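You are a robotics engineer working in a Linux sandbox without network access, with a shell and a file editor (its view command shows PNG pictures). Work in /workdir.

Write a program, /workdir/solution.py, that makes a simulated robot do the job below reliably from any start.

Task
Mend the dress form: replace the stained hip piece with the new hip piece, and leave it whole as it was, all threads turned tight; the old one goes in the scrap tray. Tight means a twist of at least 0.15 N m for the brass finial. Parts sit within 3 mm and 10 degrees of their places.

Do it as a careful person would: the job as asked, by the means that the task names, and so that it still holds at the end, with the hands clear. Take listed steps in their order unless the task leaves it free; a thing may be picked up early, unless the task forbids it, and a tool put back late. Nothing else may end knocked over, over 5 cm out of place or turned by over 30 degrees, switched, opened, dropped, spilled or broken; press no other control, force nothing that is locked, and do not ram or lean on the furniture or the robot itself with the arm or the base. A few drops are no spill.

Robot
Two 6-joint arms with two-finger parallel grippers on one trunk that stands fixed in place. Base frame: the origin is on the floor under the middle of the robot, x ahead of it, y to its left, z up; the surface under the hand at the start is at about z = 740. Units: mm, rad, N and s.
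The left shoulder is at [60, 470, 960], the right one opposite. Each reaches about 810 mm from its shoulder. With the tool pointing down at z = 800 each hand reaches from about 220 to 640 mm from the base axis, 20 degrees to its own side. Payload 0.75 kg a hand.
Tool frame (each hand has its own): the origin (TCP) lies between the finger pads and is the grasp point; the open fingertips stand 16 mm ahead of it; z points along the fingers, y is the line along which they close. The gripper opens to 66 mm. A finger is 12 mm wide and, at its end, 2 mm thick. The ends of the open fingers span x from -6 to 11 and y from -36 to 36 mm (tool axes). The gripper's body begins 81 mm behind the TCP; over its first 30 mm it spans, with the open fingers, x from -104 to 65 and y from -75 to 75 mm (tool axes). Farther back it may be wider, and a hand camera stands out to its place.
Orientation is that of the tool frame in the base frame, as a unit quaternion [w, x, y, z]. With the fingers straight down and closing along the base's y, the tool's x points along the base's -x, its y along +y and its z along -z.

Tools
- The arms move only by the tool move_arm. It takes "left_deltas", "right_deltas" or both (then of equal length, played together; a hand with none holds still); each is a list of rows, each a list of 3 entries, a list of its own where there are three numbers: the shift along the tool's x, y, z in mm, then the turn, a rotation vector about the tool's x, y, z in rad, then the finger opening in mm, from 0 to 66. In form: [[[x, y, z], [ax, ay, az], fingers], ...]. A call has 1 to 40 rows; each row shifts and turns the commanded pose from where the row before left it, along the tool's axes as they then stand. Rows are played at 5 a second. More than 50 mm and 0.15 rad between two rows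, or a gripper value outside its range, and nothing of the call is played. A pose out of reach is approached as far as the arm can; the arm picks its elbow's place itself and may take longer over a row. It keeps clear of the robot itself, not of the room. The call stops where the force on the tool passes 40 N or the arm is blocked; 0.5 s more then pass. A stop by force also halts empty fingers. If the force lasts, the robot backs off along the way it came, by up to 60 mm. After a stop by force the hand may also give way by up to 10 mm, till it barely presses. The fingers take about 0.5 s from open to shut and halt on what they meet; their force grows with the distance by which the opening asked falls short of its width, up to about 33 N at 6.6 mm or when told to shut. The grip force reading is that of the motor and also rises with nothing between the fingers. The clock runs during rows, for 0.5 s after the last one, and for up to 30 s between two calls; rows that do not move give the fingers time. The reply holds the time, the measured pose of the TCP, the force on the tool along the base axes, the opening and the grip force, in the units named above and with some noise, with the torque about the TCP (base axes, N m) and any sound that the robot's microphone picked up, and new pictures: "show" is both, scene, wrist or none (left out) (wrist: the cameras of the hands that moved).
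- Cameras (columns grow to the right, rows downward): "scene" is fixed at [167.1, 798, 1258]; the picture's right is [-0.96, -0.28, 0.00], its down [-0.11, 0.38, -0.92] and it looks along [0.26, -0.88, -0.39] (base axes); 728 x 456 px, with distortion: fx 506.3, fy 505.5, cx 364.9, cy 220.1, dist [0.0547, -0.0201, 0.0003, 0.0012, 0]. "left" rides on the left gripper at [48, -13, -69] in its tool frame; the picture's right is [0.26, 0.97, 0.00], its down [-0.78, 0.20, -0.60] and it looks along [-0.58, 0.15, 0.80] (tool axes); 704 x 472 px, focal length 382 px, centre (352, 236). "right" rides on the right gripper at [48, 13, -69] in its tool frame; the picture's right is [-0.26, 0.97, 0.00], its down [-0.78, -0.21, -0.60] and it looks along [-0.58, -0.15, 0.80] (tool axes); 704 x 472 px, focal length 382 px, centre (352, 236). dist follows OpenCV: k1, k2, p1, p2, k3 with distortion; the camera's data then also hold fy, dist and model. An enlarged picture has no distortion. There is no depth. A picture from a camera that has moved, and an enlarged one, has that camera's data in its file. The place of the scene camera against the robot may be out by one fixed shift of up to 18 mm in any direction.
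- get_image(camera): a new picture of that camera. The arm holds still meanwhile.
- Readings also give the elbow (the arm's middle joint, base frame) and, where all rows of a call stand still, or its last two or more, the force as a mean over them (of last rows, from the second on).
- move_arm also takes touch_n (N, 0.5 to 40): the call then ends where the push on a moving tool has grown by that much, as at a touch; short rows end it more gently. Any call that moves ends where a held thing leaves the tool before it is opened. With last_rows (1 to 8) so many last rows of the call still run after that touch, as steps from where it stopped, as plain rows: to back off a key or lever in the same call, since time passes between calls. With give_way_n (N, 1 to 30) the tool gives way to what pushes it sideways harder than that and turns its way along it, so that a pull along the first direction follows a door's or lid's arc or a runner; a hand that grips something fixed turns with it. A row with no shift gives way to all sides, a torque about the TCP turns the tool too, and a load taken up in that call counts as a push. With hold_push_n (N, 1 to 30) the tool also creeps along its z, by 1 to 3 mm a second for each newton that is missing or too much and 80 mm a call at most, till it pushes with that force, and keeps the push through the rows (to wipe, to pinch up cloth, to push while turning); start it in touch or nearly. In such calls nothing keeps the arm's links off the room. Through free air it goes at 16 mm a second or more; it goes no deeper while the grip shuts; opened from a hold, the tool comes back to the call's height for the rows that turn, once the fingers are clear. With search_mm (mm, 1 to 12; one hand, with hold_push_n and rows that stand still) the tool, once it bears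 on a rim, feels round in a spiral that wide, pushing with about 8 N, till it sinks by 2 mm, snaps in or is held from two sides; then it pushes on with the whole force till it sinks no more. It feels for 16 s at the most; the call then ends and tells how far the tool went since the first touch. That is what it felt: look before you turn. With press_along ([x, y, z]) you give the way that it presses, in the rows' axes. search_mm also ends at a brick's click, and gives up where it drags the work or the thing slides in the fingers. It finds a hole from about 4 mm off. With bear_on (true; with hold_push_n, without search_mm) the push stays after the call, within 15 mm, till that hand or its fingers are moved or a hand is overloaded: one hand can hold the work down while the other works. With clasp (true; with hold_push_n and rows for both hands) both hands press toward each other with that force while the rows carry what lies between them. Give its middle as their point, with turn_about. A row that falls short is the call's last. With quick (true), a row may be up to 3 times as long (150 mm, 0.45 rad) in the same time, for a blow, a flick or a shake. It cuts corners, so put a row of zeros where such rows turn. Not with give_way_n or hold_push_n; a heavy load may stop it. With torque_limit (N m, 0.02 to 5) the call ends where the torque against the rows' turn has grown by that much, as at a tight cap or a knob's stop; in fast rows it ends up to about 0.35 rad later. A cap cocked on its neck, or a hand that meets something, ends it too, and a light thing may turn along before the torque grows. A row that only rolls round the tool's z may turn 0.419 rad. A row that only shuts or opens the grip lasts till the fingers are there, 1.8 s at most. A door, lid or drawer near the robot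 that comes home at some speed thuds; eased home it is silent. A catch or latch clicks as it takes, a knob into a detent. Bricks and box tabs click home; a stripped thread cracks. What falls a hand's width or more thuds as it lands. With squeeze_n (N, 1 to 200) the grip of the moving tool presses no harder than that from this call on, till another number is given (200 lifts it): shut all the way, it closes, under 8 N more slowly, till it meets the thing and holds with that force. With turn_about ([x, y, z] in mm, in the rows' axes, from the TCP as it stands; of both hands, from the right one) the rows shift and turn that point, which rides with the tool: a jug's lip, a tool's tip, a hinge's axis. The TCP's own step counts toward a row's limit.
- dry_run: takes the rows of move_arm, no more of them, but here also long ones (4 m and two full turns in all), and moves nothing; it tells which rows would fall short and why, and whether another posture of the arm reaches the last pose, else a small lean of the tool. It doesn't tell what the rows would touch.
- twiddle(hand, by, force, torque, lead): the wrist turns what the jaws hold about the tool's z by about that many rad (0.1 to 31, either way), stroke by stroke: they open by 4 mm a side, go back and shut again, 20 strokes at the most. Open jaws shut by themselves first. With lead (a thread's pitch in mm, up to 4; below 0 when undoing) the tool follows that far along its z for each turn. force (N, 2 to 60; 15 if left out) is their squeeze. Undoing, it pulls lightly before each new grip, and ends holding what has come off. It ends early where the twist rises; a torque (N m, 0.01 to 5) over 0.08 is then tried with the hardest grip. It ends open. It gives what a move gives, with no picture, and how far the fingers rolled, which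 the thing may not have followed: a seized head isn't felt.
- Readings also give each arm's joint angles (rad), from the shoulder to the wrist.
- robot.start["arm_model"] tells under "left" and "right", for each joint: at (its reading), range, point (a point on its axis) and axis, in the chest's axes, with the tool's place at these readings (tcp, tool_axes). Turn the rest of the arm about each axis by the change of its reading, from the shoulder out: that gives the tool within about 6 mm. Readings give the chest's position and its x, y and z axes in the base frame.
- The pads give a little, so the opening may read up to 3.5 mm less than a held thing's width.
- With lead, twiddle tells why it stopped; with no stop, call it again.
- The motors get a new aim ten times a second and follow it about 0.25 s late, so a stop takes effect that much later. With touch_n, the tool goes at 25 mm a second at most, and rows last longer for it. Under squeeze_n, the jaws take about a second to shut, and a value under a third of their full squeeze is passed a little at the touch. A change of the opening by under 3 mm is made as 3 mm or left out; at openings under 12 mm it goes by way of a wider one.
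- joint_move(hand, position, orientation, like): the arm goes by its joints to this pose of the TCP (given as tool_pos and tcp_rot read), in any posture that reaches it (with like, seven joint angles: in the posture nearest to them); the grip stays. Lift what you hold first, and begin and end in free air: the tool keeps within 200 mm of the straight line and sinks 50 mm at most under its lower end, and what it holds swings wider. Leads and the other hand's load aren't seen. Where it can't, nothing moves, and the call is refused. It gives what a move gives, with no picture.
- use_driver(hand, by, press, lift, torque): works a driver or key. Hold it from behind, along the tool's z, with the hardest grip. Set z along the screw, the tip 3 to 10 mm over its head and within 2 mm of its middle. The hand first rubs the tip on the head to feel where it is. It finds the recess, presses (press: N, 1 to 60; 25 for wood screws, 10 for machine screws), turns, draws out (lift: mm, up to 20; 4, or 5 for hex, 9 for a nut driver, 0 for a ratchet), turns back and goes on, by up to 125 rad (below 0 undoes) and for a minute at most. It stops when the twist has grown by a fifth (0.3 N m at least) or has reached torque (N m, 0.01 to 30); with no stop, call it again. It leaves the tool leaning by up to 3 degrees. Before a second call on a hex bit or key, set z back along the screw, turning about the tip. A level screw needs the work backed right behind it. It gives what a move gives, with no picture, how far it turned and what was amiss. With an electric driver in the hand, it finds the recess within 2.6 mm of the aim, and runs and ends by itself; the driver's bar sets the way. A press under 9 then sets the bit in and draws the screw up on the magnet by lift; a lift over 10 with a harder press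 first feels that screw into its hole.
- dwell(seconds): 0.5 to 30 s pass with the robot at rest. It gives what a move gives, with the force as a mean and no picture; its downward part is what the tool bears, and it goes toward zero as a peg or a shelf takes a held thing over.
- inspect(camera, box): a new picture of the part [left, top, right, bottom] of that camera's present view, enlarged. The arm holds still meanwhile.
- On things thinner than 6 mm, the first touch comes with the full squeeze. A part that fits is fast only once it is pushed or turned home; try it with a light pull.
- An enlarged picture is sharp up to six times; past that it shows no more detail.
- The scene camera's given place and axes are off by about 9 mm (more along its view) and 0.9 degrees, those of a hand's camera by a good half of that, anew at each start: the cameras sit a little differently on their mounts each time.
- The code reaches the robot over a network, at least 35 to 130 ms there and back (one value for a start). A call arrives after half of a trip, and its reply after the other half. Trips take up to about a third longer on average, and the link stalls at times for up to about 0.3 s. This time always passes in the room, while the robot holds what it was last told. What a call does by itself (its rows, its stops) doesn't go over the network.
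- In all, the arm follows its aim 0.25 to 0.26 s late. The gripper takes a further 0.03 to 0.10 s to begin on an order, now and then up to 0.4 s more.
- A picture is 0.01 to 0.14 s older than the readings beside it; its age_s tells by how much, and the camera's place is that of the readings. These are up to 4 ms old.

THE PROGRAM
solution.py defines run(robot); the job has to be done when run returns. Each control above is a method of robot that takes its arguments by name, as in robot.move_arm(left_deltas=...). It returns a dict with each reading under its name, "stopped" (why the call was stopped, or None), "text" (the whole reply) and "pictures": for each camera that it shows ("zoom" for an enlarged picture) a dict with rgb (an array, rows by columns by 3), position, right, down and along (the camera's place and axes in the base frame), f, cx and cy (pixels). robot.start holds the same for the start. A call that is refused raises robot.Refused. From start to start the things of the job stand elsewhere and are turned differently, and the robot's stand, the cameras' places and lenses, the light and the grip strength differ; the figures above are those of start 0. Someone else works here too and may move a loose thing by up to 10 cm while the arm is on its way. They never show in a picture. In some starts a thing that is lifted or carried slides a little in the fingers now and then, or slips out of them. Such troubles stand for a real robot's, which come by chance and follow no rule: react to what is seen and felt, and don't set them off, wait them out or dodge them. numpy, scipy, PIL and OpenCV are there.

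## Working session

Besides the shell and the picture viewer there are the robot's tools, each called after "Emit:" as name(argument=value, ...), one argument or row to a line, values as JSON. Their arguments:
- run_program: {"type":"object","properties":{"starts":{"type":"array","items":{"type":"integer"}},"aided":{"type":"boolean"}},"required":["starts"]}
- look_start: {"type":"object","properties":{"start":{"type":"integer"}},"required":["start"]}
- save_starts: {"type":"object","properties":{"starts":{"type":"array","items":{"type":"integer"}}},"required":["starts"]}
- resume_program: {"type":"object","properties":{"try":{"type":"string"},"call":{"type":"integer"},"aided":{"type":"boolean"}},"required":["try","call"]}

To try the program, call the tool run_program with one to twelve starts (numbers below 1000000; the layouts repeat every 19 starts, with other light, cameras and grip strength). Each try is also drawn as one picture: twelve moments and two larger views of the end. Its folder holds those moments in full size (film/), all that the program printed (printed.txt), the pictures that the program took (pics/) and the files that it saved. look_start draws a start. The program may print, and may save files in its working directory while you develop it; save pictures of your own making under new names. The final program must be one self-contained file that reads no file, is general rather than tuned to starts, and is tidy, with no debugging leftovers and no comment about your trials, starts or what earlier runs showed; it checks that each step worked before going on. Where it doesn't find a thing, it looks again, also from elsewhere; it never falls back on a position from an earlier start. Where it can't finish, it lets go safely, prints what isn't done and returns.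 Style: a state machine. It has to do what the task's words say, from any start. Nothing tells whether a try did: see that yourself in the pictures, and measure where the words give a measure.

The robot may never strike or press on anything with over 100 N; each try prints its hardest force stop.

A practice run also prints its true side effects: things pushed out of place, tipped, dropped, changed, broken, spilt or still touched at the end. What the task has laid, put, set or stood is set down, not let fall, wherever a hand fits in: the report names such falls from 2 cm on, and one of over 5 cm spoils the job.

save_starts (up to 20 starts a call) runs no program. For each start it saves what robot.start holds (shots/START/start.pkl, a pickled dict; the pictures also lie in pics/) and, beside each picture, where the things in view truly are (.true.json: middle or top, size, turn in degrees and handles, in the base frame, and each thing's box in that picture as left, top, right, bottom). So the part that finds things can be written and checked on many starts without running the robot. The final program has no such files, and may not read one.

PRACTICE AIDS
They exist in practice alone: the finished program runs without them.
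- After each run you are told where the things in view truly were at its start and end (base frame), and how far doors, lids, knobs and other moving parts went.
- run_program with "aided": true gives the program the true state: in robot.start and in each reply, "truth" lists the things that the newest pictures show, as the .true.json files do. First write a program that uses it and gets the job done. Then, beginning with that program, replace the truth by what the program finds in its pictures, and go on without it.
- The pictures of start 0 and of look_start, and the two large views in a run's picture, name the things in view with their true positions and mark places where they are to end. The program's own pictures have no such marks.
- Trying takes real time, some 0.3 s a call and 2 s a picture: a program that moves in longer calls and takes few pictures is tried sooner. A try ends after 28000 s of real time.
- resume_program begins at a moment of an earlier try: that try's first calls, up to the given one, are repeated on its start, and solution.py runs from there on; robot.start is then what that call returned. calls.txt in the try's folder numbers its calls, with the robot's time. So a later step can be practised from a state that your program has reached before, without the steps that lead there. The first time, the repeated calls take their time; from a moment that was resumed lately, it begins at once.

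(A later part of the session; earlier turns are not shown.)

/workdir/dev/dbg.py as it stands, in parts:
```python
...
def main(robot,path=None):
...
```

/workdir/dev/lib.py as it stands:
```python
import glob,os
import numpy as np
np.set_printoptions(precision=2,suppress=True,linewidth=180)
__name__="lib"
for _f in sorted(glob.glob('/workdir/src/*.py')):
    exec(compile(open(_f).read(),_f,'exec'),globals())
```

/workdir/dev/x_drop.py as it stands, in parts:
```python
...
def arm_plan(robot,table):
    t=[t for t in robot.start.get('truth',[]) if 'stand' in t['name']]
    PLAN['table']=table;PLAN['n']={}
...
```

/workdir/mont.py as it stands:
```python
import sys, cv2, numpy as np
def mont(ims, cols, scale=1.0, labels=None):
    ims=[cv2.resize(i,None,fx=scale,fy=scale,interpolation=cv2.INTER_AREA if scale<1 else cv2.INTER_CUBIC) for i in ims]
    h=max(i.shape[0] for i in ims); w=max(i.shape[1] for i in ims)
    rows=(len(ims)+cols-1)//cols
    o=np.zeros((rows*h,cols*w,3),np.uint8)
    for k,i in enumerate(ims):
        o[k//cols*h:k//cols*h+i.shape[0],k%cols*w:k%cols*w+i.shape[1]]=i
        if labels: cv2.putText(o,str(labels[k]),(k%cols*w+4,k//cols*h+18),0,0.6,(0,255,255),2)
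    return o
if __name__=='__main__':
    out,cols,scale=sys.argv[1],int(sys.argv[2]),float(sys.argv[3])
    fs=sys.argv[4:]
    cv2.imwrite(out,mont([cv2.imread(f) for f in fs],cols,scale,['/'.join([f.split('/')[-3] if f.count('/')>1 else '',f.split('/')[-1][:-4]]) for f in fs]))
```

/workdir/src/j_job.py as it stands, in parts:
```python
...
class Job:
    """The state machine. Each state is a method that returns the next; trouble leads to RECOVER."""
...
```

```bash
cd /workdir; cp solution.py snap/solution_035.py; cat > solution.py <<'E'
import sys; sys.path.insert(0,'/workdir/dev')
from dbg import *
import x_drop
def run(robot):
    Job.PATIENCE=14
    x_drop.arm_plan(robot,{0:[('bust',1,0.5,0.9),('finial',2,0.5,0)],1:[('stained',1,0.5,1.2),('finial',1,0.7,0)],2:[('new',1,0.5,1.4),('ring',2,0.5,0)],
      3:[('bust',2,0.3,0),('finial',2,0.9,0),('finial',3,0.3,0)],4:[('finial',1,0.9,0),('bust',1,0.8,0)],5:[('bust',2,0.6,0.8),('new',1,0.3,1.4)],
      6:[('finial',2,0.2,0),('stained',1,0.3,1.4)],9:[('bust',1,0.4,0),('finial',2,0.6,0)],11:[('bust',2,0.5,0.9),('ring',1,0.6,0)],13:[('stained',1,0.5,1.2),('bust',2,0.2,0.5)]})
    main(robot)
E
sed -i 's/^\( *\)if G.get(.keep.):/\1if False:/' dev/dbg.py; python3 -c "import solution" ; rm -rf log.txt servo.pkl f
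```

```text
(no output)
```

Emit:
run_program(
  starts=[0,1,2,3,4,5,6,9,11,13],
  aided=true,
)

```text
start 0: the program ran to its end; ended at 1531 s after 702 calls; force stops 0; side effects: none; picture: runs/036_start0/film.png
truly, at the start (base frame, mm): dress form stand middle [465.0, 86.0, 851.0], turned -110.0 degrees; new hip piece middle [253.0, 279.0, 783.0], turned -70.0 degrees; bust piece middle [463.0, 86.0, 894.0], turned -110.0 degrees; oak neck ring middle [465.0, 86.0, 943.0], turned -110.0 degrees; brass finial middle [465.0, 86.0, 964.0], turned -110.0 degrees; stained hip piece middle [465.0, 86.0, 819.0], turned -110.0 degrees; form scrap top [357.0, -320.0, 744.0], turned -91.0 degrees; spare part board middle [293.0, 277.0, 746.0], turned -68.0 degrees; scrap tray middle [357.0, -320.0, 757.0], turned -91.0 degrees
truly, at the end (base frame, mm): dress form stand middle [467.0, 87.0, 851.0], turned -112.0 degrees; new hip piece middle [467.0, 88.0, 819.0], turned 66.0 degrees; bust piece middle [465.0, 88.0, 894.0], turned -114.0 degrees; oak neck ring middle [468.0, 87.0, 943.0], turned -115.0 degrees; brass finial middle [467.0, 87.0, 964.0], turned 62.0 degrees; stained hip piece middle [355.0, -320.0, 775.0], turned 74.0 degrees; form scrap top [357.0, -320.0, 744.0], turned -91.0 degrees; scrap tray middle [357.0, -320.0, 757.0], turned -91.0 degrees; spare part board middle [293.0, 277.0, 746.0], turned -68.0 degrees
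(forced drop) bust piece
PUT: forced drop
(forced drop) finial
PUT: forced drop
The finial is tightened to 0.24 N m.
The dress form is mended and the stained hip piece is in the scrap tray.

start 1: the program ran to its end; ended at 613 s after 217 calls; force stops 0; side effects: form hips old is still touched; form hips old was dropped, not set down; picture: runs/036_start1/film.png
truly, at the start (base frame, mm): dress form stand middle [308.0, -106.0, 851.0], turned -68.0 degrees; new hip piece middle [354.0, 313.0, 777.0], turned 20.0 degrees; bust piece middle [306.0, -106.0, 894.0], turned -68.0 degrees; oak neck ring middle [308.0, -106.0, 943.0], turned -69.0 degrees; brass finial middle [308.0, -106.0, 964.0], turned -68.0 degrees; stained hip piece middle [308.0, -106.0, 819.0], turned -68.0 degrees; form scrap top [336.0, -313.0, 744.0], turned -65.0 degrees; scrap tray middle [336.0, -313.0, 757.0], turned -65.0 degrees; spare part board middle [325.0, 213.0, 746.0], turned -89.0 degrees; dress form leaflet middle [660.0, -128.0, 873.0], turned -81.0 degrees
truly, at the end (base frame, mm): dress form stand middle [309.0, -106.0, 851.0], turned -68.0 degrees; new hip piece middle [354.0, 313.0, 777.0], turned 20.0 degrees; bust piece middle [439.0, -34.0, 784.0], turned -95.0 degrees; oak neck ring middle [518.0, -453.0, 745.0], turned -122.0 degrees; brass finial middle [378.0, -155.0, 753.0], turned -119.0 degrees; stained hip piece middle [209.0, -168.0, 767.0], turned 16.0 degrees; form scrap top [337.0, -317.0, 744.0], turned -67.0 degrees; scrap tray middle [337.0, -317.0, 757.0], turned -67.0 degrees
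(forced drop) finial
PUT: forced drop
(forced drop) stained hip piece
PUT: forced drop
TAKE: no hand can take the stained hip piece where it has to go
TAKE: no hand can take the stained hip piece where it has to go
TAKE: no hand can take the stained hip piece where it has to go
TAKE: no hand can take the stained hip piece where it has to go
TAKE: no hand can take the stained hip piece where it has to go
TAKE: no hand can take the stained hip piece where it has to go
TAKE: no hand can take the stained hip piece where it has to go
TAKE: no hand can take the stained hip piece where it has to go
TAKE: no hand can take the stained hip piece where it has to go
TAKE: no hand can take the stained hip piece where it has to go
TAKE: no hand can take the stained hip piece where it has to go
TAKE: no hand can take the stained hip piece where it has to go
Not done: the stained hip piece is not in the tray; the new hip piece is not on the form; the bust piece is not on the form; the neck ring is not on the form; the finial is not on the form; the finial has not been tightened

start 2: the program ran to its end; ended at 1481 s after 694 calls; force stops 0; side effects: none; picture: runs/036_start2/film.png
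truly, at the start (base frame, mm): dress form stand middle [367.0, 1.0, 851.0], turned -23.0 degrees; new hip piece middle [450.0, 221.0, 783.0], turned 129.0 degrees; bust piece middle [366.0, -1.0, 894.0], turned -23.0 degrees; oak neck ring middle [367.0, 1.0, 943.0], turned -23.0 degrees; brass finial middle [367.0, 1.0, 964.0], turned -23.0 degrees; stained hip piece middle [367.0, 1.0, 819.0], turned -23.0 degrees; form scrap top [430.0, -207.0, 744.0], turned -90.0 degrees; spare part board middle [395.0, 268.0, 746.0], turned -121.0 degrees; scrap tray middle [430.0, -207.0, 757.0], turned -90.0 degrees
truly, at the end (base frame, mm): dress form stand middle [369.0, -3.0, 851.0], turned -27.0 degrees; new hip piece middle [369.0, -3.0, 819.0], turned -23.0 degrees; bust piece middle [368.0, -5.0, 894.0], turned -25.0 degrees; oak neck ring middle [368.0, -5.0, 943.0], turned -157.0 degrees; brass finial middle [369.0, -3.0, 964.0], turned 107.0 degrees; stained hip piece middle [430.0, -207.0, 775.0], turned 0.0 degrees; form scrap top [430.0, -207.0, 744.0], turned -90.0 degrees; spare part board middle [395.0, 268.0, 746.0], turned -121.0 degrees
(forced drop) new hip piece
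PUT: forced drop
(forced drop) neck ring
PUT: forced drop
The finial is tightened to 0.24 N m.
The dress form is mended and the stained hip piece is in the scrap tray.

start 3: the program ran to its end; ended at 1457 s after 713 calls; force stops 0; side effects: form bust was dropped, not set down; form finial was dropped, not set down; picture: runs/036_start3/film.png
truly, at the start (base frame, mm): dress form stand middle [428.0, -58.0, 851.0], turned -35.0 degrees; new hip piece middle [502.0, 256.0, 783.0], turned -180.0 degrees; bust piece middle [427.0, -59.0, 894.0], turned -35.0 degrees; oak neck ring middle [428.0, -58.0, 943.0], turned -35.0 degrees; brass finial middle [428.0, -58.0, 964.0], turned -35.0 degrees; stained hip piece middle [428.0, -58.0, 819.0], turned -35.0 degrees; form scrap top [393.0, -287.0, 744.0], turned -125.0 degrees; scrap tray middle [393.0, -287.0, 757.0], turned -125.0 degrees; spare part board middle [443.0, 246.0, 746.0], turned -71.0 degrees
truly, at the end (base frame, mm): dress form stand middle [428.0, -59.0, 851.0], turned -35.0 degrees; new hip piece middle [428.0, -58.0, 819.0], turned 146.0 degrees; bust piece middle [426.0, -60.0, 894.0], turned -36.0 degrees; oak neck ring middle [428.0, -58.0, 943.0], turned -155.0 degrees; brass finial middle [428.0, -59.0, 964.0], turned 170.0 degrees; stained hip piece middle [393.0, -286.0, 775.0], turned -34.0 degrees; form scrap top [395.0, -287.0, 744.0], turned -125.0 degrees; scrap tray middle [395.0, -287.0, 757.0], turned -125.0 degrees
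(forced drop) bust piece
PUT: forced drop
(forced drop) finial
PUT: forced drop
(forced drop) finial
PUT: forced drop
The finial is tightened to 0.26 N m.
The dress form is mended and the stained hip piece is in the scrap tray.

start 4: the program ran to its end; ended at 1430 s after 629 calls; force stops 0; side effects: none; picture: runs/036_start4/film.png
truly, at the start (base frame, mm): dress form stand middle [379.0, 38.0, 851.0], turned -90.0 degrees; new hip piece middle [372.0, 314.0, 783.0], turned -94.0 degrees; bust piece middle [377.0, 38.0, 894.0], turned -90.0 degrees; oak neck ring middle [379.0, 38.0, 943.0], turned -90.0 degrees; brass finial middle [379.0, 38.0, 964.0], turned -90.0 degrees; stained hip piece middle [379.0, 38.0, 819.0], turned -90.0 degrees; form scrap top [418.0, -364.0, 744.0], turned -109.0 degrees; spare part board middle [392.0, 321.0, 746.0], turned -97.0 degrees
truly, at the end (base frame, mm): dress form stand middle [381.0, 39.0, 851.0], turned -91.0 degrees; new hip piece middle [381.0, 39.0, 819.0], turned -93.0 degrees; bust piece middle [384.0, 39.0, 894.0], turned 89.0 degrees; oak neck ring middle [382.0, 39.0, 943.0], turned -92.0 degrees; brass finial middle [381.0, 39.0, 964.0], turned 0.0 degrees; stained hip piece middle [430.0, -367.0, 775.0], turned 71.0 degrees; form scrap top [418.0, -364.0, 744.0], turned -109.0 degrees; scrap tray middle [418.0, -364.0, 757.0], turned -109.0 degrees; spare part board middle [392.0, 321.0, 746.0], turned -97.0 degrees
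(forced drop) finial
PUT: forced drop
PUT: the neck ring is not where it was
(forced drop) bust piece
PUT: forced drop
TIGHTEN: the stand is not where it was
The finial is tightened to 0.23 N m.
The dress form is mended and the stained hip piece is in the scrap tray.

start 5: the program ran to its end; ended at 1430 s after 721 calls; force stops 0; side effects: none; picture: runs/036_start5/film.png
truly, at the start (base frame, mm): dress form stand middle [395.0, 8.0, 851.0], turned -141.0 degrees; new hip piece middle [337.0, 273.0, 777.0], turned -130.0 degrees; bust piece middle [394.0, 10.0, 894.0], turned -141.0 degrees; oak neck ring middle [395.0, 8.0, 943.0], turned -141.0 degrees; brass finial middle [395.0, 8.0, 964.0], turned -141.0 degrees; stained hip piece middle [395.0, 8.0, 819.0], turned -141.0 degrees; form scrap top [406.0, -232.0, 744.0], turned -89.0 degrees; spare part board middle [354.0, 376.0, 746.0], turned -97.0 degrees; scrap tray middle [406.0, -232.0, 757.0], turned -89.0 degrees
truly, at the end (base frame, mm): dress form stand middle [396.0, 10.0, 851.0], turned -140.0 degrees; new hip piece middle [396.0, 10.0, 819.0], turned 38.0 degrees; bust piece middle [395.0, 11.0, 894.0], turned -141.0 degrees; oak neck ring middle [397.0, 10.0, 943.0], turned 24.0 degrees; brass finial middle [396.0, 10.0, 964.0], turned 148.0 degrees; stained hip piece middle [409.0, -228.0, 775.0], turned -178.0 degrees; form scrap top [408.0, -231.0, 744.0], turned -89.0 degrees; spare part board middle [354.0, 376.0, 746.0], turned -97.0 degrees
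(forced drop) new hip piece
PUT: forced drop
(forced drop) bust piece
PUT: forced drop
The finial is tightened to 0.23 N m.
The dress form is mended and the stained hip piece is in the scrap tray.

start 6: the program ran to its end; ended at 1358 s after 619 calls; force stops 0; side effects: none; picture: runs/036_start6/film.png
truly, at the start (base frame, mm): dress form stand middle [292.0, 72.0, 851.0], turned -96.0 degrees; new hip piece middle [350.0, 273.0, 783.0], turned 51.0 degrees; bust piece middle [290.0, 72.0, 894.0], turned -96.0 degrees; oak neck ring middle [292.0, 72.0, 943.0], turned -96.0 degrees; brass finial middle [292.0, 72.0, 964.0], turned -96.0 degrees; stained hip piece middle [292.0, 72.0, 819.0], turned -96.0 degrees; form scrap top [414.0, -304.0, 744.0], turned -52.0 degrees; spare part board middle [384.0, 303.0, 746.0], turned -85.0 degrees
truly, at the end (base frame, mm): dress form stand middle [294.0, 74.0, 851.0], turned -99.0 degrees; new hip piece middle [294.0, 74.0, 819.0], turned 84.0 degrees; bust piece middle [293.0, 74.0, 894.0], turned -99.0 degrees; oak neck ring middle [294.0, 75.0, 943.0], turned -115.0 degrees; brass finial middle [294.0, 74.0, 964.0], turned -97.0 degrees; stained hip piece middle [415.0, -307.0, 770.0], turned -111.0 degrees; form scrap top [414.0, -304.0, 744.0], turned -52.0 degrees; spare part board middle [384.0, 303.0, 746.0], turned -85.0 degrees; scrap tray middle [414.0, -304.0, 757.0], turned -52.0 degrees
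(forced drop) stained hip piece
PUT: forced drop
TAKE: the bust piece is not where it was
(forced drop) finial
PUT: forced drop
The finial is tightened to 0.22 N m.
The dress form is mended and the stained hip piece is in the scrap tray.

start 9: the program ran to its end; ended at 1431 s after 683 calls; force stops 0; side effects: none; picture: runs/036_start9/film.png
truly, at the start (base frame, mm): dress form stand middle [467.0, 98.0, 851.0], turned -46.0 degrees; new hip piece middle [408.0, 313.0, 780.0], turned 47.0 degrees; bust piece middle [465.0, 96.0, 894.0], turned -46.0 degrees; oak neck ring middle [467.0, 98.0, 943.0], turned -46.0 degrees; brass finial middle [467.0, 98.0, 964.0], turned -46.0 degrees; stained hip piece middle [467.0, 98.0, 819.0], turned -46.0 degrees; form scrap top [372.0, -131.0, 744.0], turned -100.0 degrees; scrap tray middle [372.0, -131.0, 757.0], turned -100.0 degrees; spare part board middle [339.0, 386.0, 746.0], turned -77.0 degrees
truly, at the end (base frame, mm): dress form stand middle [468.0, 99.0, 851.0], turned -46.0 degrees; new hip piece middle [468.0, 99.0, 819.0], turned 135.0 degrees; bust piece middle [466.0, 98.0, 894.0], turned -49.0 degrees; oak neck ring middle [468.0, 100.0, 943.0], turned -34.0 degrees; brass finial middle [468.0, 99.0, 964.0], turned -158.0 degrees; stained hip piece middle [363.0, -119.0, 775.0], turned -85.0 degrees; form scrap top [371.0, -131.0, 744.0], turned -100.0 degrees; spare part board middle [339.0, 386.0, 746.0], turned -77.0 degrees
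(forced drop) bust piece
PUT: forced drop
TAKE: the new hip piece is not where it was
(forced drop) finial
PUT: forced drop
The finial is tightened to 0.23 N m.
The dress form is mended and the stained hip piece is in the scrap tray.

start 11: the program ran to its end; ended at 1482 s after 415 calls; force stops 0; side effects: none; picture: runs/036_start11/film.png
truly, at the start (base frame, mm): dress form stand middle [398.0, 25.0, 851.0], turned -131.0 degrees; new hip piece middle [469.0, 287.0, 778.0], turned 22.0 degrees; bust piece middle [397.0, 26.0, 894.0], turned -131.0 degrees; brass finial middle [398.0, 25.0, 964.0], turned -131.0 degrees; stained hip piece middle [398.0, 25.0, 819.0], turned -131.0 degrees; form scrap top [444.0, -201.0, 744.0], turned -64.0 degrees; scrap tray middle [444.0, -201.0, 757.0], turned -64.0 degrees; spare part board middle [411.0, 393.0, 746.0], turned -107.0 degrees
truly, at the end (base frame, mm): dress form stand middle [399.0, 25.0, 851.0], turned -131.0 degrees; new hip piece middle [399.0, 25.0, 819.0], turned -132.0 degrees; bust piece middle [543.0, -142.0, 768.0], turned -153.0 degrees; oak neck ring middle [601.0, -127.0, 745.0], turned 138.0 degrees; brass finial middle [292.0, 115.0, 756.0], turned 141.0 degrees; stained hip piece middle [431.0, -207.0, 775.0], turned -154.0 degrees; form scrap top [443.0, -202.0, 744.0], turned -65.0 degrees; spare part board middle [411.0, 393.0, 746.0], turned -107.0 degrees
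(forced drop) neck ring
PUT: forced drop
(forced drop) bust piece
PUT: forced drop
RECOVER: the bust piece is nowhere to be seen
RECOVER: the bust piece is nowhere to be seen
Not done: the bust piece is not on the form; the neck ring is not on the form; the finial is not on the form; the finial has not been tightened; the bust piece was not found again

start 13: the program ran to its end; ended at 1567 s after 435 calls; force stops 0; side effects: form hips old was dropped, not set down; picture: runs/036_start13/film.png
truly, at the start (base frame, mm): dress form stand middle [304.0, 55.0, 851.0], turned -41.0 degrees; new hip piece middle [320.0, 382.0, 777.0], turned -164.0 degrees; bust piece middle [302.0, 53.0, 894.0], turned -41.0 degrees; oak neck ring middle [304.0, 55.0, 943.0], turned -41.0 degrees; brass finial middle [304.0, 55.0, 964.0], turned -41.0 degrees; stained hip piece middle [304.0, 55.0, 819.0], turned -41.0 degrees; form scrap top [394.0, -291.0, 744.0], turned -91.0 degrees; spare part board middle [313.0, 278.0, 746.0], turned -110.0 degrees; scrap tray middle [394.0, -291.0, 757.0], turned -91.0 degrees
truly, at the end (base frame, mm): dress form stand middle [304.0, 55.0, 851.0], turned -40.0 degrees; new hip piece middle [394.0, -293.0, 775.0], turned -45.0 degrees; bust piece middle [278.0, -112.0, 784.0], turned -27.0 degrees; oak neck ring middle [544.0, 271.0, 745.0], turned -11.0 degrees; brass finial middle [472.0, 118.0, 756.0], turned 171.0 degrees; stained hip piece middle [343.0, -136.0, 774.0], turned 175.0 degrees; scrap tray middle [394.0, -290.0, 757.0], turned -91.0 degrees; spare part board middle [313.0, 278.0, 746.0], turned -110.0 degrees
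(forced drop) stained hip piece
PUT: forced drop
TAKE: the stained hip piece is not where it was
TAKE: the new hip piece is not where it was
RECOVER: the new hip piece is nowhere to be seen
RECOVER: the new hip piece is nowhere to be seen
Not done: the new hip piece is not on the form; the bust piece is not on the form; the neck ring is not on the form; the finial is not on the form; the finial has not been tightened; the new hip piece was not found again
```

```bash
cd /workdir; cat dev/lg.sh; grep -n "DROP\|!!\|^ *[0-9.]* == \|way " runs/036_start4/log.txt | cut -c1-170 | tail -62
```

```text
#!/bin/bash
# lg.sh RUN_START [from-time [to-time]] : compact log (runs of fits at one time are cut to the first three)
awk -v a=${2:-0} -v b=${3:-99999} '$1>=a && $1<=b' /workdir/runs/$1/log.txt | grep -v '   T' | awk '{if($2~/^fit#/){k++; if(k>3){if(k==4)print "  ..";next}} else k=0; print}' | sed -E 's/ sd\[[^]]*\]//g; s/ +/ /g; s/\[ /[/g; s/ \]/]/g; s/-0\. /0 /g; s/([0-9])\.([] ])/\1\2/g; s/\.0,/,/g; s/\.0\]/]/g; s/ piece//g; s/\] left \[([^ ]+ [^ ]+ [^] ]+)[^]]*\] F/] rest[\1] F/' | cut -c1-${W:-130}
1:   0.0 == explore call 0 
46: 146.3 == decide call 28 
48: 146.3 == unscrew call 28 
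148: 399.0 == put call 140 
150: 399.0   way left dip80 az-35 cost85 [554.  152.  742.5] yaw-72 tilt0.0 0s
153: 408.6 DROP finial [542.8 136.3 819.7] yaw-74 tilt0.3
156: 412.3 !! Trouble('forced drop')
157: 412.3 == recover call 145 
194: 545.3 == decide call 178 
196: 545.3 == take call 178 neck ring
198: 545.3   way right dip72 az60 cost56 [385.   39.9 941. ] yaw-30 tilt0.0 1s
209: 567.3 == put call 189 neck ring
211: 567.3   way right dip72 az42 cost91 [516.  -76.  742.5] yaw-48 tilt0.0 0s
221: 585.6 !! Lost('the neck ring is not where it was')
222: 585.6 == recover call 200 
233: 615.8 == decide call 208 
235: 615.8 == take call 208 bust piece
237: 615.8   way right dip38 az90 cost60 [385.  39. 853.] yaw-90 tilt0.0 0s
247: 633.3 == put call 215 bust piece
249: 633.3   way right dip38 az-36 cost241 [ 516.  -190.   742.5] yaw144 tilt0.0 0s
250: 640.0 DROP bust piece [ 559.3 -111.3  839. ] yaw166 tilt10.7
253: 645.1 !! Trouble('forced drop')
254: 645.1 == recover call 219 
272: 679.4 == decide call 230 
274: 679.4 == take call 230 stained hip piece
276: 679.4   way right dip39 az89 cost48 [385.4  39.2 790.9] yaw89 tilt0.0 1s
286: 699.8 == put call 238 stained hip piece
288: 699.8   way right dip39 az-109 cost57 [ 431.3 -369.6  746.5] yaw-110 tilt0.0 0s
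300: 735.1 == decide call 251 
302: 735.1 == take call 251 new hip piece
304: 735.1   way left dip33 az-95 cost26 [382.5 314.5 754.5] yaw-95 tilt0.6 0s
317: 758.3 == put call 262 new hip piece
319: 758.3   way left dip33 az-91 cost12 [386.6  39.1 790.8] yaw-91 tilt0.0 0s
338: 806.5 == decide call 285 
340: 806.5 == take call 285 bust piece
342: 806.5   way right dip-25 az78 cost1207 [567.5 -81.3 768.4] yaw-12 tilt88.1 1s
382: 831.4 == put call 299 bust piece
384: 831.4   way right dip-25 az120 cost3958 [ 500.  -228.2  767.3] yaw30 tilt94.5 0s
394: 851.5 == decide call 309 
396: 851.5 == take call 309 bust piece
398: 851.5   way right dip33 az117 cost1013 [ 503.1 -228.6  768.2] yaw29 tilt88.8 1s
410: 868.6 == put call 321 bust piece
412: 868.6   way right dip33 az1 cost1056 [385.8  40.1 853. ] yaw-89 tilt0.0 1s
431: 918.7 == decide call 344 
433: 918.7 == take call 344 neck ring
435: 918.7   way right dip72 az45 cost40 [521.4 -71.8 744.5] yaw-44 tilt0.2 0s
448: 942.3 == put call 357 neck ring
450: 942.3   way right dip72 az59 cost28 [387.1  38.1 942. ] yaw-31 tilt0.0 0s
466: 983.5 == decide call 377 
468: 983.5 == take call 377 finial
470: 983.5   way left dip72 az-60 cost37 [544.9 135.5 743.4] yaw-150 tilt0.7 0s
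483:1006.0 == put call 388 finial
485:1006.0   way left dip72 az-102 cost23 [382.8  40.9 957.4] yaw168 tilt0.0 0s
501:1047.2 == decide call 409 
503:1047.2 == tighten call 409 
630:1248.3 !! Lost('the stand is not where it was')
631:1248.3 == recover call 539 
644:1285.4 == decide call 552 
646:1285.4 == tighten call 552 
708:1389.3 == decide call 617 
710:1389.3 == inspect call 617 
```

```bash
cd /workdir; awk '/DROP/{p=1} p' runs/036_start13/log.txt | grep -v " go \|glide\|settle" | cut -c1-210 | head -70
```

```text
 523.5 DROP stained hip piece [346.1 -95.1 915.8] yaw-69 tilt60.6
 524.5   jaws right 66 {} 65.6
 528.5   jaws right 0 {} 0.0
 528.5 !! Trouble('forced drop')
 528.5 == recover call 199 
 528.5    T dress form sta [304.0, 55.0, 851.0] -40.0 0; new hip piece [320.0, 382.0, 777.0] -164.0 12; bust piece [281.0, -113.0, 784.0] -28.0 0; oak neck ring [544.0, 271.0, 745.0] -11.0 0; brass finial [472.
 530.3   jaws right 45 {} 45.1
 546.8   fit#57 4 stained hip piece s0.14 n829 d[ 2.6  0.6  0.   5.8 -5.  -6.2]
 546.8   fit#58 4 stained hip piece s0.18 n332 d[-0.8  4.2  0.7  3.8 -1.5  4.9]
 546.8   fit#59 4 stained hip piece s0.25 n690 d[-3.6  0.7  3.1  8.7  3.9  5.5]
 546.8   fit#60 4 stained hip piece s0.12 n288 d[ 1.4 -2.2 -1.7 -6.  -0.9  1.5]
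 546.8   fit#61 4 stained hip piece s0.20 n750 d[-2.8  0.7  0.2 -1.3  1.2 -1.7]
 627.2   fit#62 16 stained hip piece s0.18 n2368 d[-0.8  5.4  1.9  7.4 -1.5 -4.2]
 627.2   fit#63 16 stained hip piece s0.18 n1671 d[ 1.3 -3.4 -5.6 -1.5 -0.2 -6. ]
 627.2   fit#64 16 stained hip piece s0.24 n1956 d[-2.3  0.6  1.   1.9 -5.7  4.2]
 627.2   fit#65 16 stained hip piece s0.11 n1822 d[ 1.6 -2.  -4.1 -8.6 12.3 -3. ]
 627.2   fit#66 16 stained hip piece s0.16 n2286 d[-3.4 -0.5  2.3 -5.3  7.1  4.4]
 627.2   fit#67 16 stained hip piece s0.22 n2482 d[-0.6 -3.   2.5 -6.9 -2.   1.2]
 627.2   fit#68 16 stained hip piece s0.10 n2554 d[  0.   -4.8   3.8  -0.1  -3.3 -10.5]
 677.6   fit#69 4 stained hip piece s0.14 n716 d[ 3.4  0.3  0.7  0.7 -1.9 -2.5]
 677.6   fit#70 4 stained hip piece s0.12 n730 d[-1.9 -1.9 -0.2 -5.6 -3.6 -0.1]
 677.6   fit#71 4 stained hip piece s0.18 n255 d[  2.   -1.   -1.7  -9.    1.3 -10.1]
 677.6   fit#72 4 stained hip piece s0.10 n675 d[ -3.3  -1.1  -2.3 -10.8   2.3   5.7]
 677.6   fit#73 4 stained hip piece s0.09 n698 d[-0.8 -3.2 -1.7  0.3  6.4  3.9]
 697.4   fit#74 4 stained hip piece s0.19 n350 d[ 5.5  0.9 -1.7  5.5 -6.3  4.6]
 697.4   fit#75 4 stained hip piece s0.08 n490 d[-2.6  1.7  1.5 -2.9  1.  -2.2]
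 697.4   fit#76 4 stained hip piece s0.14 n334 d[ 6.2  1.4 -2.2  0.7 -5.5  9.1]
 697.4   fit#77 4 stained hip piece s0.17 n400 d[ 0.4 -1.9  0.8 -6.1  4.5 -0.4]
 697.4   fit#78 4 stained hip piece s0.18 n495 d[ 1.1 -4.  -3.3 -6.6  7.5 -4.3]
 697.4   fit#79 4 stained hip piece s0.13 n372 d[ 2.4 -1.8 -6.1  5.8  1.9  0.9]
 697.4   fit#80 4 stained hip piece s0.17 n535 d[ 4.2 -4.8 -6.7  3.1  0.8 -4.5]
 697.4   fit#81 4 stained hip piece s0.14 n627 d[-1.8 -2.9 -0.5 -3.8 -1.4  0.7]
 697.4   fit#82 4 stained hip piece s0.21 n450 d[ 4.4 -3.8 -5.9 -2.3 -8.7 -0.4]
 724.8   fit#83 4 stained hip piece s0.15 n855 d[-3.6 -1.4  3.   2.4  3.7 -5.3]
 724.8   fit#84 4 stained hip piece s0.10 n499 d[-0.9  1.  -1.3  0.1  2.4  8.3]
 724.8   fit#85 4 stained hip piece s0.20 n452 d[ -1.7   0.4  -4.   -0.1   1.2 -11. ]
 724.8   fit#86 4 stained hip piece s0.22 n737 d[-1.7 -0.   4.2 10.2  3.   5. ]
 724.8   fit#87 4 stained hip piece s0.21 n652 d[-0.4 -3.8  3.3 -1.2  6.5 -0.4]
 743.8   fit#88 4 stained hip piece s0.20 n484 d[-2.3  5.8 -1.3  4.8 -0.2  7.4]
 743.8   fit#89 4 stained hip piece s0.22 n302 d[ 3.1 -3.3  0.3 -4.8 -0.3  0.8]
 743.8   fit#90 4 stained hip piece s0.15 n444 d[-1.1  0.2 -0.7  2.6 -0.7 -9.2]
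 743.8   fit#91 4 stained hip piece s0.23 n370 d[ 2.9  1.1 -4.2  1.1  0.2 -0.6]
 743.8   fit#92 4 stained hip piece s0.14 n368 d[ 0.7 -1.  -6.2 -3.3  4.7  0.5]
 743.8   fit#93 4 stained hip piece s0.20 n412 d[-0.2  0.3 -4.1  0.1  1.4 -1. ]
 743.8   fit#94 4 stained hip piece s0.17 n476 d[ 0.5  0.  -3.3 -1.4  1.1  1.9]
 743.8   fit#95 4 stained hip piece s0.19 n579 d[-0.9  2.   1.9  5.2 -7.7  7.6]
 743.8   fit#96 4 stained hip piece s0.17 n461 d[ 4.3 -1.6  0.2  3.9 -7.7 -3.1]
 771.9   fit#97 4 stained hip piece s0.65 n824 d[  0.8  -4.6   7.5 -10.5   5.7  16.1]
 779.8   fit#98 2 stained hip piece s0.85 n307 d[-0.   0.2 -0.6  0.1  0.  -0.3]
 779.8   fit#99 2 stained hip piece s0.85 n308 d[-0.  0. -0.  0.  0. -0.]
 779.8 == decide call 251 
 779.8    T dress form sta [304.0, 55.0, 851.0] -40.0 0; new hip piece [320.0, 382.0, 777.0] -164.0 12; bust piece [281.0, -113.0, 784.0] -28.0 0; oak neck ring [544.0, 271.0, 745.0] -11.0 0; brass finial [472.
 779.8 == take call 251 stained hip piece
 779.8    T dress form sta [304.0, 55.0, 851.0] -40.0 0; new hip piece [320.0, 382.0, 777.0] -164.0 12; bust piece [281.0, -113.0, 784.0] -28.0 0; oak neck ring [544.0, 271.0, 745.0] -11.0 0; brass finial [472.
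 779.8   way left dip75 az9 cost352 [328.8 372.2 745.8] yaw16 tilt11.9 1s
 785.8   fit#100 1 stained hip piece s0.77 n152 d[-0.6 -0.5  0.6 -0.1 -0.  -0. ]
 787.6   fit#101 1 stained hip piece s0.07 n120 d[ 0.8  2.7 -0.2  0.3  0.3  0.7]
 787.6 !! Lost('the stained hip piece is not where it was')
 787.6 == recover call 255 
 787.6    T dress form sta [304.0, 55.0, 851.0] -40.0 0; new hip piece [366.0, 406.0, 771.0] -164.0 0; bust piece [281.0, -113.0, 784.0] -28.0 0; oak neck ring [544.0, 271.0, 745.0] -11.0 0; brass finial [472.0
 801.2   fit#102 4 stained hip piece s0.67 n703 d[-2.4  1.4  0.2  0.   0.1 -5.1]
 808.7   fit#103 2 stained hip piece s0.79 n372 d[ 0.2 -0.2 -0.1 -0.   0.1  0.1]
 808.7   fit#104 2 stained hip piece s0.79 n372 d[ 0. -0. -0.  0. -0.  0.]
 808.7 == decide call 263 
 808.7    T dress form sta [304.0, 55.0, 851.0] -40.0 0; new hip piece [366.0, 406.0, 771.0] -164.0 0; bust piece [281.0, -113.0, 784.0] -28.0 0; oak neck ring [544.0, 271.0, 745.0] -11.0 0; brass finial [472.0
 808.7 == take call 263 stained hip piece
 808.7    T dress form sta [304.0, 55.0, 851.0] -40.0 0; new hip piece [366.0, 406.0, 771.0] -164.0 0; bust piece [281.0, -113.0, 784.0] -28.0 0; oak neck ring [544.0, 271.0, 745.0] -11.0 0; brass finial [472.0
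 808.7   way left dip60 az-165 cost155 [377.1 400.9 739. ] yaw-165 tilt0.2 2s
 812.6   fit#105 1 stained hip piece s0.77 n160 d[-0.6  0.2 -0.3 -0.1  0.2  0. ]
 814.4   fit#106 1 stained hip piece s0.75 n164 d[ 0.1  0.   0.1 -0.  -0.1  0.2]
```

```bash
cd /workdir; R=runs/036_start4; W=150 dev/lg.sh 036_start4 640 680; W=150 dev/lg.sh 036_start4 895 920; grep -A1 "== decide call 230\|== decide call 309" $R/log.txt | grep -o "bust piece[^;]*"; grep -A1 "== recover call 199" runs/036_start13/log.txt | grep -o "stained[^;]*"; grep "END" runs/036_start11/log.txt | grep -o "bust piece[^;]*"; grep "END" runs/036_start1/log.txt | grep -o "stained[^;]*"; ls runs/036_start11/f | tail -3
```

```text
 640.0 DROP bust [559.3 -111.3 839] yaw166 tilt10.7
 641.0 jaws right 66 {} 66.0
 645.1 jaws right 0 {} 0.0
 645.1 !! Trouble('forced drop')
 645.1 == recover call 219 
 646.9 jaws right 45 {} 44.7
 652.6 go right [0.96 0.53 1.24 -0.39 1.03 2.05] err [0.1 -1.8 -1]
 656.8 go right [0.7 0.37 1.45 -0.1 1.15 -0.02] err [-0.3 -1.3 -0.8]
 660.6 go right [0.44 0.52 1.22 0.03 1.16 -1.79] err [0.8 -0.2 -0.7]
 662.4 go right [0.4 0.69 0.92 0.09 1.33 -2.08] err [-0.4 -1.1 -0.5]
 662.4 fit#61 4 bust s0.14 n554 d[0 0.5 -2 1.8 2.9 3.6]
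 662.4 fit#62 4 bust s0.09 n969 d[0.6 -0.8 -1.3 -3.1 0.4 6.6]
 662.4 fit#63 4 bust s0.12 n724 d[0.2 0.6 0.4 1.9 -0.1 1.8]
 ..
 675.1 go right [0.44 0.81 0.87 0.29 1.17 -2.26] err [-0.9 -0.9 -1.9]
 679.4 go right [1.02 0.69 1.1 -0.59 1.24 0.11] err [0.4 -0.4 -0.1]
 679.4 fit#68 2 bust s0.57 n543 d[-0.2 0.4 -0.1 0.2 -0.1 -0]
 679.4 fit#69 2 bust s0.57 n541 d[0 0 0 0 0 0]
 679.4 == decide call 230 
 679.4 == take call 230 stained hip
 679.4 way right dip39 az89 cost48 [385.4 39.2 790.9] yaw89 tilt0.0 1s
 897.1 glide right [377 39 979] rest[0.4 -0.5 2] F [1.4, 1.7, -0.8]
 899.6 glide right [377 39 962] rest[-0.1 0.1 0.8] F [0.8, 0.1, -0.5]
 902.6 glide right [377 39 924] rest[0 -0.1 -1.5] F [1, 1.9, -0.7]
 905.8 glide right [377 39 884] rest[-0.4 0.5 -0.4] F [1.9, 1.3, -1.5]
 907.1 glide right [377 39 878] rest[-0.5 0.6 -1.6] F [0.8, -0.9, -1.8]
 908.9 glide right [377 39 872] rest[-0.8 0 -3.2] F [1.4, 1.7, -0.8]
 910.6 glide right [377 39 869] rest[-1 0.2 -3.6] F [-0.1, -1.5, 1.4]
 912.4 jaws right 66.0 {} 66.0
 918.7 go left [-0.43 1.03 0.64 -0.92 1.9 1.88] err [0.5 -0.2 0.7]
 918.7 fit#124 1 bust s0.62 n244 d[-0.3 -1.1 0.2 -0.5 -0.1 1.4] | stand s0.62 n102 d[0.8 -0.8 -0.1 0 0 -2.3]
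 918.7 == decide call 344 
 918.7 == take call 344 neck ring
 918.7 way right dip72 az45 cost40 [521.4 -71.8 744.5] yaw-44 tilt0.2 0s
bust piece [571.0, -36.0, 763.0] 169.0 88
bust piece [478.0, -189.0, 763.0] -150.0 88
stained hip pi [345.0, -140.0, 774.0] -171.0 106
bust piece [543.0, -142.0, 768.0] -153.0 87
stained hip pi [209.0, -168.0, 767.0] 16.0 99
241.jpg
242.jpg
243.jpg
```

```bash
cd /workdir; awk '/DROP bust/{p=1} p' runs/036_start11/log.txt | grep -v " go \|glide\|settle\|  T " | cut -c1-100 | head -32; ls runs/036_start13/f | sed -n 55,64p | tr '\n' ' '
```

```text
 732.8 DROP bust piece [ 493.1 -121.3  922.9] yaw137 tilt24.9
 733.8   jaws right 66 {} 65.7
 737.8   jaws right 0 {} 0.9
 737.8 !! Trouble('forced drop')
 737.8 == recover call 295 
 739.8   jaws right 45 {} 44.6
 760.3   fit#93 4 bust piece s0.15 n783 d[-3.2  1.4  5.   2.5  3.   0.8]
 760.3   fit#94 4 bust piece s0.19 n391 d[ 0.6  2.5 -0.5  1.2 -1.8 13.5]
 760.3   fit#95 4 bust piece s0.13 n761 d[ 3.   5.5  3.7  1.8 -5.9  8. ]
 760.3   fit#96 4 bust piece s0.21 n975 d[ -2.3   2.1 -10.2   7.7  10.7  -1.4]
 760.3   fit#97 4 bust piece s0.15 n1005 d[-1.6 -1.6 -5.2  9.8 -6.  -3.3]
 760.3   fit#98 4 bust piece s0.18 n1150 d[ 2.2 -1.7 -0.4 -5.3  1.6  1.9]
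 846.7   fit#99 16 bust piece s0.18 n2369 d[-0.3 -2.9 -1.3 -3.5 -1.4 -2.7]
 846.7   fit#100 16 bust piece s0.16 n2378 d[-0.9 -0.5  0.4  0.2  2.3  1.9]
 846.7   fit#101 16 bust piece s0.12 n1624 d[ 7.7 -1.2 -3.   3.2 -3.5 -5.6]
 846.7   fit#102 16 bust piece s0.28 n3514 d[ 3.7  3.6 -2.2  1.2 13.   2.1]
 846.7   fit#103 16 bust piece s0.15 n3672 d[ 2.6  0.9 -0.8 -3.3  3.2  4.2]
 846.7   fit#104 16 bust piece s0.17 n2553 d[ 4.1  2.1 -1.2  3.7 -1.4 -2. ]
 846.7   fit#105 16 bust piece s0.14 n2991 d[ 1.3  0.1 -7.   0.6 -2.5 -2.8]
 897.5   fit#106 4 bust piece s0.14 n657 d[-0.3  0.4 -2.9 -4.4 -1.5 14.7]
 897.5   fit#107 4 bust piece s0.12 n764 d[-3.   0.8  0.1  1.   3.7 -1.2]
 897.5   fit#108 4 bust piece s0.19 n147 d[ -9.  -14.9   0.8  -9.7   2.7 -13.7]
 897.5   fit#109 4 bust piece s0.22 n552 d[  1.2   6.2  16.4  -7.3 -13.3   5. ]
 897.5   fit#110 4 bust piece s0.09 n973 d[-1.  -2.   4.9 -0.7 -3.9 -4.1]
 897.5   fit#111 4 bust piece s0.11 n815 d[ 0.2 -0.7  5.2  1.7 -1.  -8. ]
 897.5   fit#112 4 bust piece s0.09 n378 d[ 3.4 -7.4 -0.7 -7.8 -0.3  4.7]
 927.2   fit#113 4 bust piece s0.14 n721 d[ 0.4 -0.2  2.8 -1.3  0.3 -4.4]
 927.2   fit#114 4 bust piece s0.14 n849 d[  4.2  -3.1   3.9  -6.   -9.4 -12.1]
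 927.2   fit#115 4 bust piece s0.14 n557 d[ 0.4 -1.6  3.1  0.3 -1.4  2.6]
 927.2   fit#116 4 bust piece s0.13 n436 d[  1.7  -1.7   0.8   2.6 -11.4   2.2]
 927.2   fit#117 4 bust piece s0.22 n484 d[ 6.5 -4.  -4.6  1.5  4.2  6. ]
 927.2   fit#118 4 bust piece s0.17 n458 d[  3.2   0.6  15.4 -11.8  10.7  -2.7]
075.jpg 076.jpg 077.jpg 078.jpg 079.jpg 080.jpg 081.jpg 082.jpg 083.jpg 084.jpg 
```

```bash
cd /workdir; python3 - <<'E'
import cv2,numpy as np
from mont import mont
def rd(r,n): return cv2.imread(f'runs/036_start{r}/f/{n:03d}.jpg')
a=rd(4,68);b=rd(4,124)
rows=[np.hstack([a,b,np.zeros_like(b)]),rd(13,57),rd(11,96)]
cv2.imwrite('v/a.jpg',mont(rows,1,0.68))
E
```

```text
(no output)
```

View /workdir/v/a.jpg

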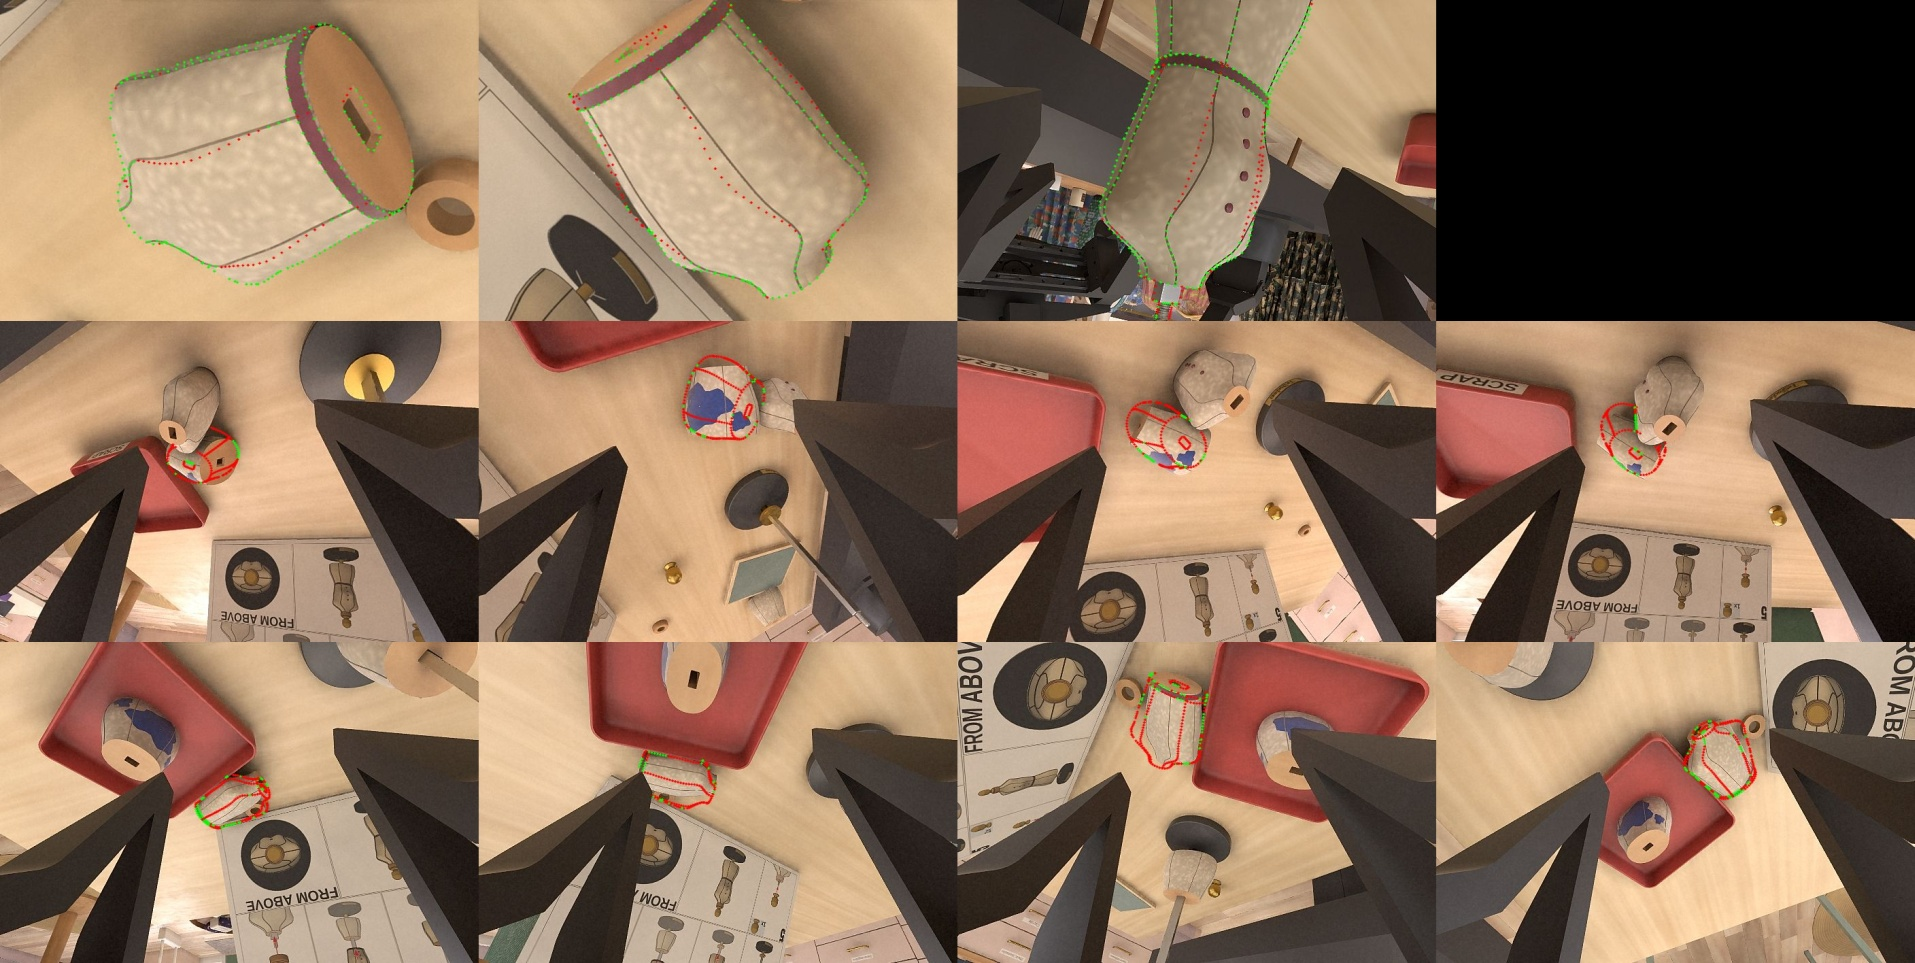

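```bash
cd /workdir; for s in 0 3 5 6 9 2; do echo "-- $s"; awk '/DROP/{print; n=$3; w=1} /   T /{if(w){w=0; m=split($0,a,";"); for(i=1;i<=m;i++) if(index(a[i],substr(n,1,4))) print "      ->",a[i]}} /  way /{if(n!="" && k<2){print "     ",$0;k++}} /DROP/{k=0}' runs/036_start$s/log.txt | cut -c1-110; done; W=140 dev/lg.sh 036_start3 0 | awk '/DROP bust/{p=1} p' | grep -n "== put" | head
```

```text
-- 0
 510.5 DROP bust piece [522.6 -41.1 882.9] yaw153 tilt34.7
      ->  bust piece [534.0, 38.0, 766.0] -47.0 89
       562.9   way right dip47 az68 cost148 [464.8  87.2 789.7] yaw68 tilt0.0 2s
       592.6   way right dip47 az-106 cost89 [ 355.  -320.2  745. ] yaw-106 tilt0.0 0s
 979.8 DROP finial [495.9 228.2 915.2] yaw-43 tilt10.3
      ->  brass finial [271.0, 43.0, 753.0] 114.0 90
      1135.4   way left dip-5 az29 cost486 [255.3  36.9 753.5] yaw-60 tilt89.4 1s
      1148.2   way left dip-5 az21 cost441 [464.2  87.2 955.5] yaw-69 tilt0.0 0s
-- 3
 697.3 DROP bust piece [526.8  71.1 903.5] yaw2 tilt6.5
      ->  bust piece [516.0, 5.0, 763.0] -37.0 88
       741.0   way left dip-5 az-110 cost1326 [541.   45.3 764.1] yaw-37 tilt88.2 0s
       754.9   way left dip-5 az-101 cost1253 [427.1 -53.7 850.5] yaw-32 tilt0.0 1s
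 916.7 DROP finial [452.8 -84.3 981.4] yaw-91 tilt1.1
      ->  brass finial [525.0, -104.0, 753.0] 16.0 90
       953.5   way right dip-48 az107 cost597 [ 528.7 -114.5  753.8] yaw8 tilt90.1 1s
       970.9   way right dip-48 az90 cost2659 [ 554.  -471.9  753.9] yaw0 tilt94.5 1s
 974.1 DROP finial [ 537.7 -162.7  941.5] yaw9 tilt89.5
      ->  brass finial [526.0, -131.0, 756.0] 66.0 180
      1008.6   way right dip-48 az-71 cost652 [ 526.1 -125.6  772.2] yaw-173 tilt179.7 1s
      1033.0   way right dip-48 az-91 cost2718 [ 516.  -440.1  753.9] yaw180 tilt94.5 1s
-- 5
 638.0 DROP new hip piece [322.3 271.3 821.4] yaw-165 tilt20.3
      ->  new hip piece [325.0, 269.0, 771.0] -166.0 0
       672.7   way left dip39 az-166 cost41 [327.7 268.3 740. ] yaw-166 tilt0.1 1s
       694.8   way left dip39 az72 cost571 [326.  152.  739.8] yaw72 tilt0.0 1s
 842.5 DROP bust piece [ 617.1 -236.8  993.9] yaw-179 tilt34.0
      ->  bust piece [588.0, -231.0, 763.0] -129.0 88
       885.8   way right dip33 az141 cost1023 [ 619.6 -262.9  764. ] yaw-129 tilt88.3 0s
       906.4   way right dip33 az127 cost1055 [395.2   8.3 850.5] yaw-143 tilt0.0 0s
-- 6
 556.3 DROP stained hip piece [421.5  52.2 987.8] yaw-10 tilt80.6
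      ->  stained hip pi [526.0, -59.0, 766.0] 21.0 99
       605.4   way right dip-5 az95 cost1381 [547.9 -85.8 771.7] yaw26 tilt98.9 4s
       626.8   way right dip-5 az-41 cost2800 [ 396.8 -292.5  774.4] yaw-112 tilt94.5 2s
 928.5 DROP finial [441.8  86.1 855.7] yaw16 tilt1.1
      ->  brass finial [432.0, 85.0, 756.0] -85.0 0
       966.3   way left dip90 az-123 cost21 [442.1  86.  741.4] yaw147 tilt0.1 0s
       987.9   way left dip90 az-125 cost9 [303.2  74.6 956. ] yaw145 tilt0.0 0s
-- 9
 526.1 DROP bust piece [498.3 196.3 954.1] yaw-18 tilt7.3
      ->  bust piece [395.0, 168.0, 763.0] -137.0 88
       570.4   way left dip20 az-45 cost263 [468.2  99.1 787.2] yaw-45 tilt0.0 0s
       596.4   way left dip20 az-86 cost102 [ 364.1 -116.4  742.8] yaw-85 tilt0.0 0s
 955.4 DROP finial [526.6 200.8 971.2] yaw-42 tilt1.1
      ->  brass finial [507.0, 184.0, 753.0] 130.0 90
      1002.6   way left dip-5 az-125 cost601 [519.7 196.8 753. ] yaw149 tilt89.8 0s
      1023.5   way left dip-5 az-93 cost439 [468.5  99.2 952.9] yaw176 tilt0.0 0s
-- 2
 631.0 DROP new hip piece [540.1 126.6 989.4] yaw-65 tilt86.4
      ->  new hip piece [332.0, 133.0, 766.0] 107.0 99
       777.4   way left dip33 az-36 cost1045 [302.  125.7 771. ] yaw-78 tilt98.9 1s
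       793.8   way left dip33 az-117 cost1011 [368.7  -5.9 787.9] yaw153 tilt0.0 0s
 950.5 DROP neck ring [ 551.2 -299.   940.7] yaw10 tilt1.6
      ->  oak neck ring [535.0, -277.0, 745.0] -104.0 0
       981.7   way right dip72 az165 cost100 [ 532.6 -282.2  739.7] yaw75 tilt0.6 4s
       997.1   way right dip72 az113 cost23 [369.2  -6.9 938.4] yaw23 tilt0.0 0s
33: 754.9 == put call 323 bust
67: 821.8 == put call 354 neck ring
99: 909.5 == put call 389 finial
131: 970.9 == put call 417 finial
164:1033.0 == put call 444 finial
189:1081.2 == put call 465 finial
```

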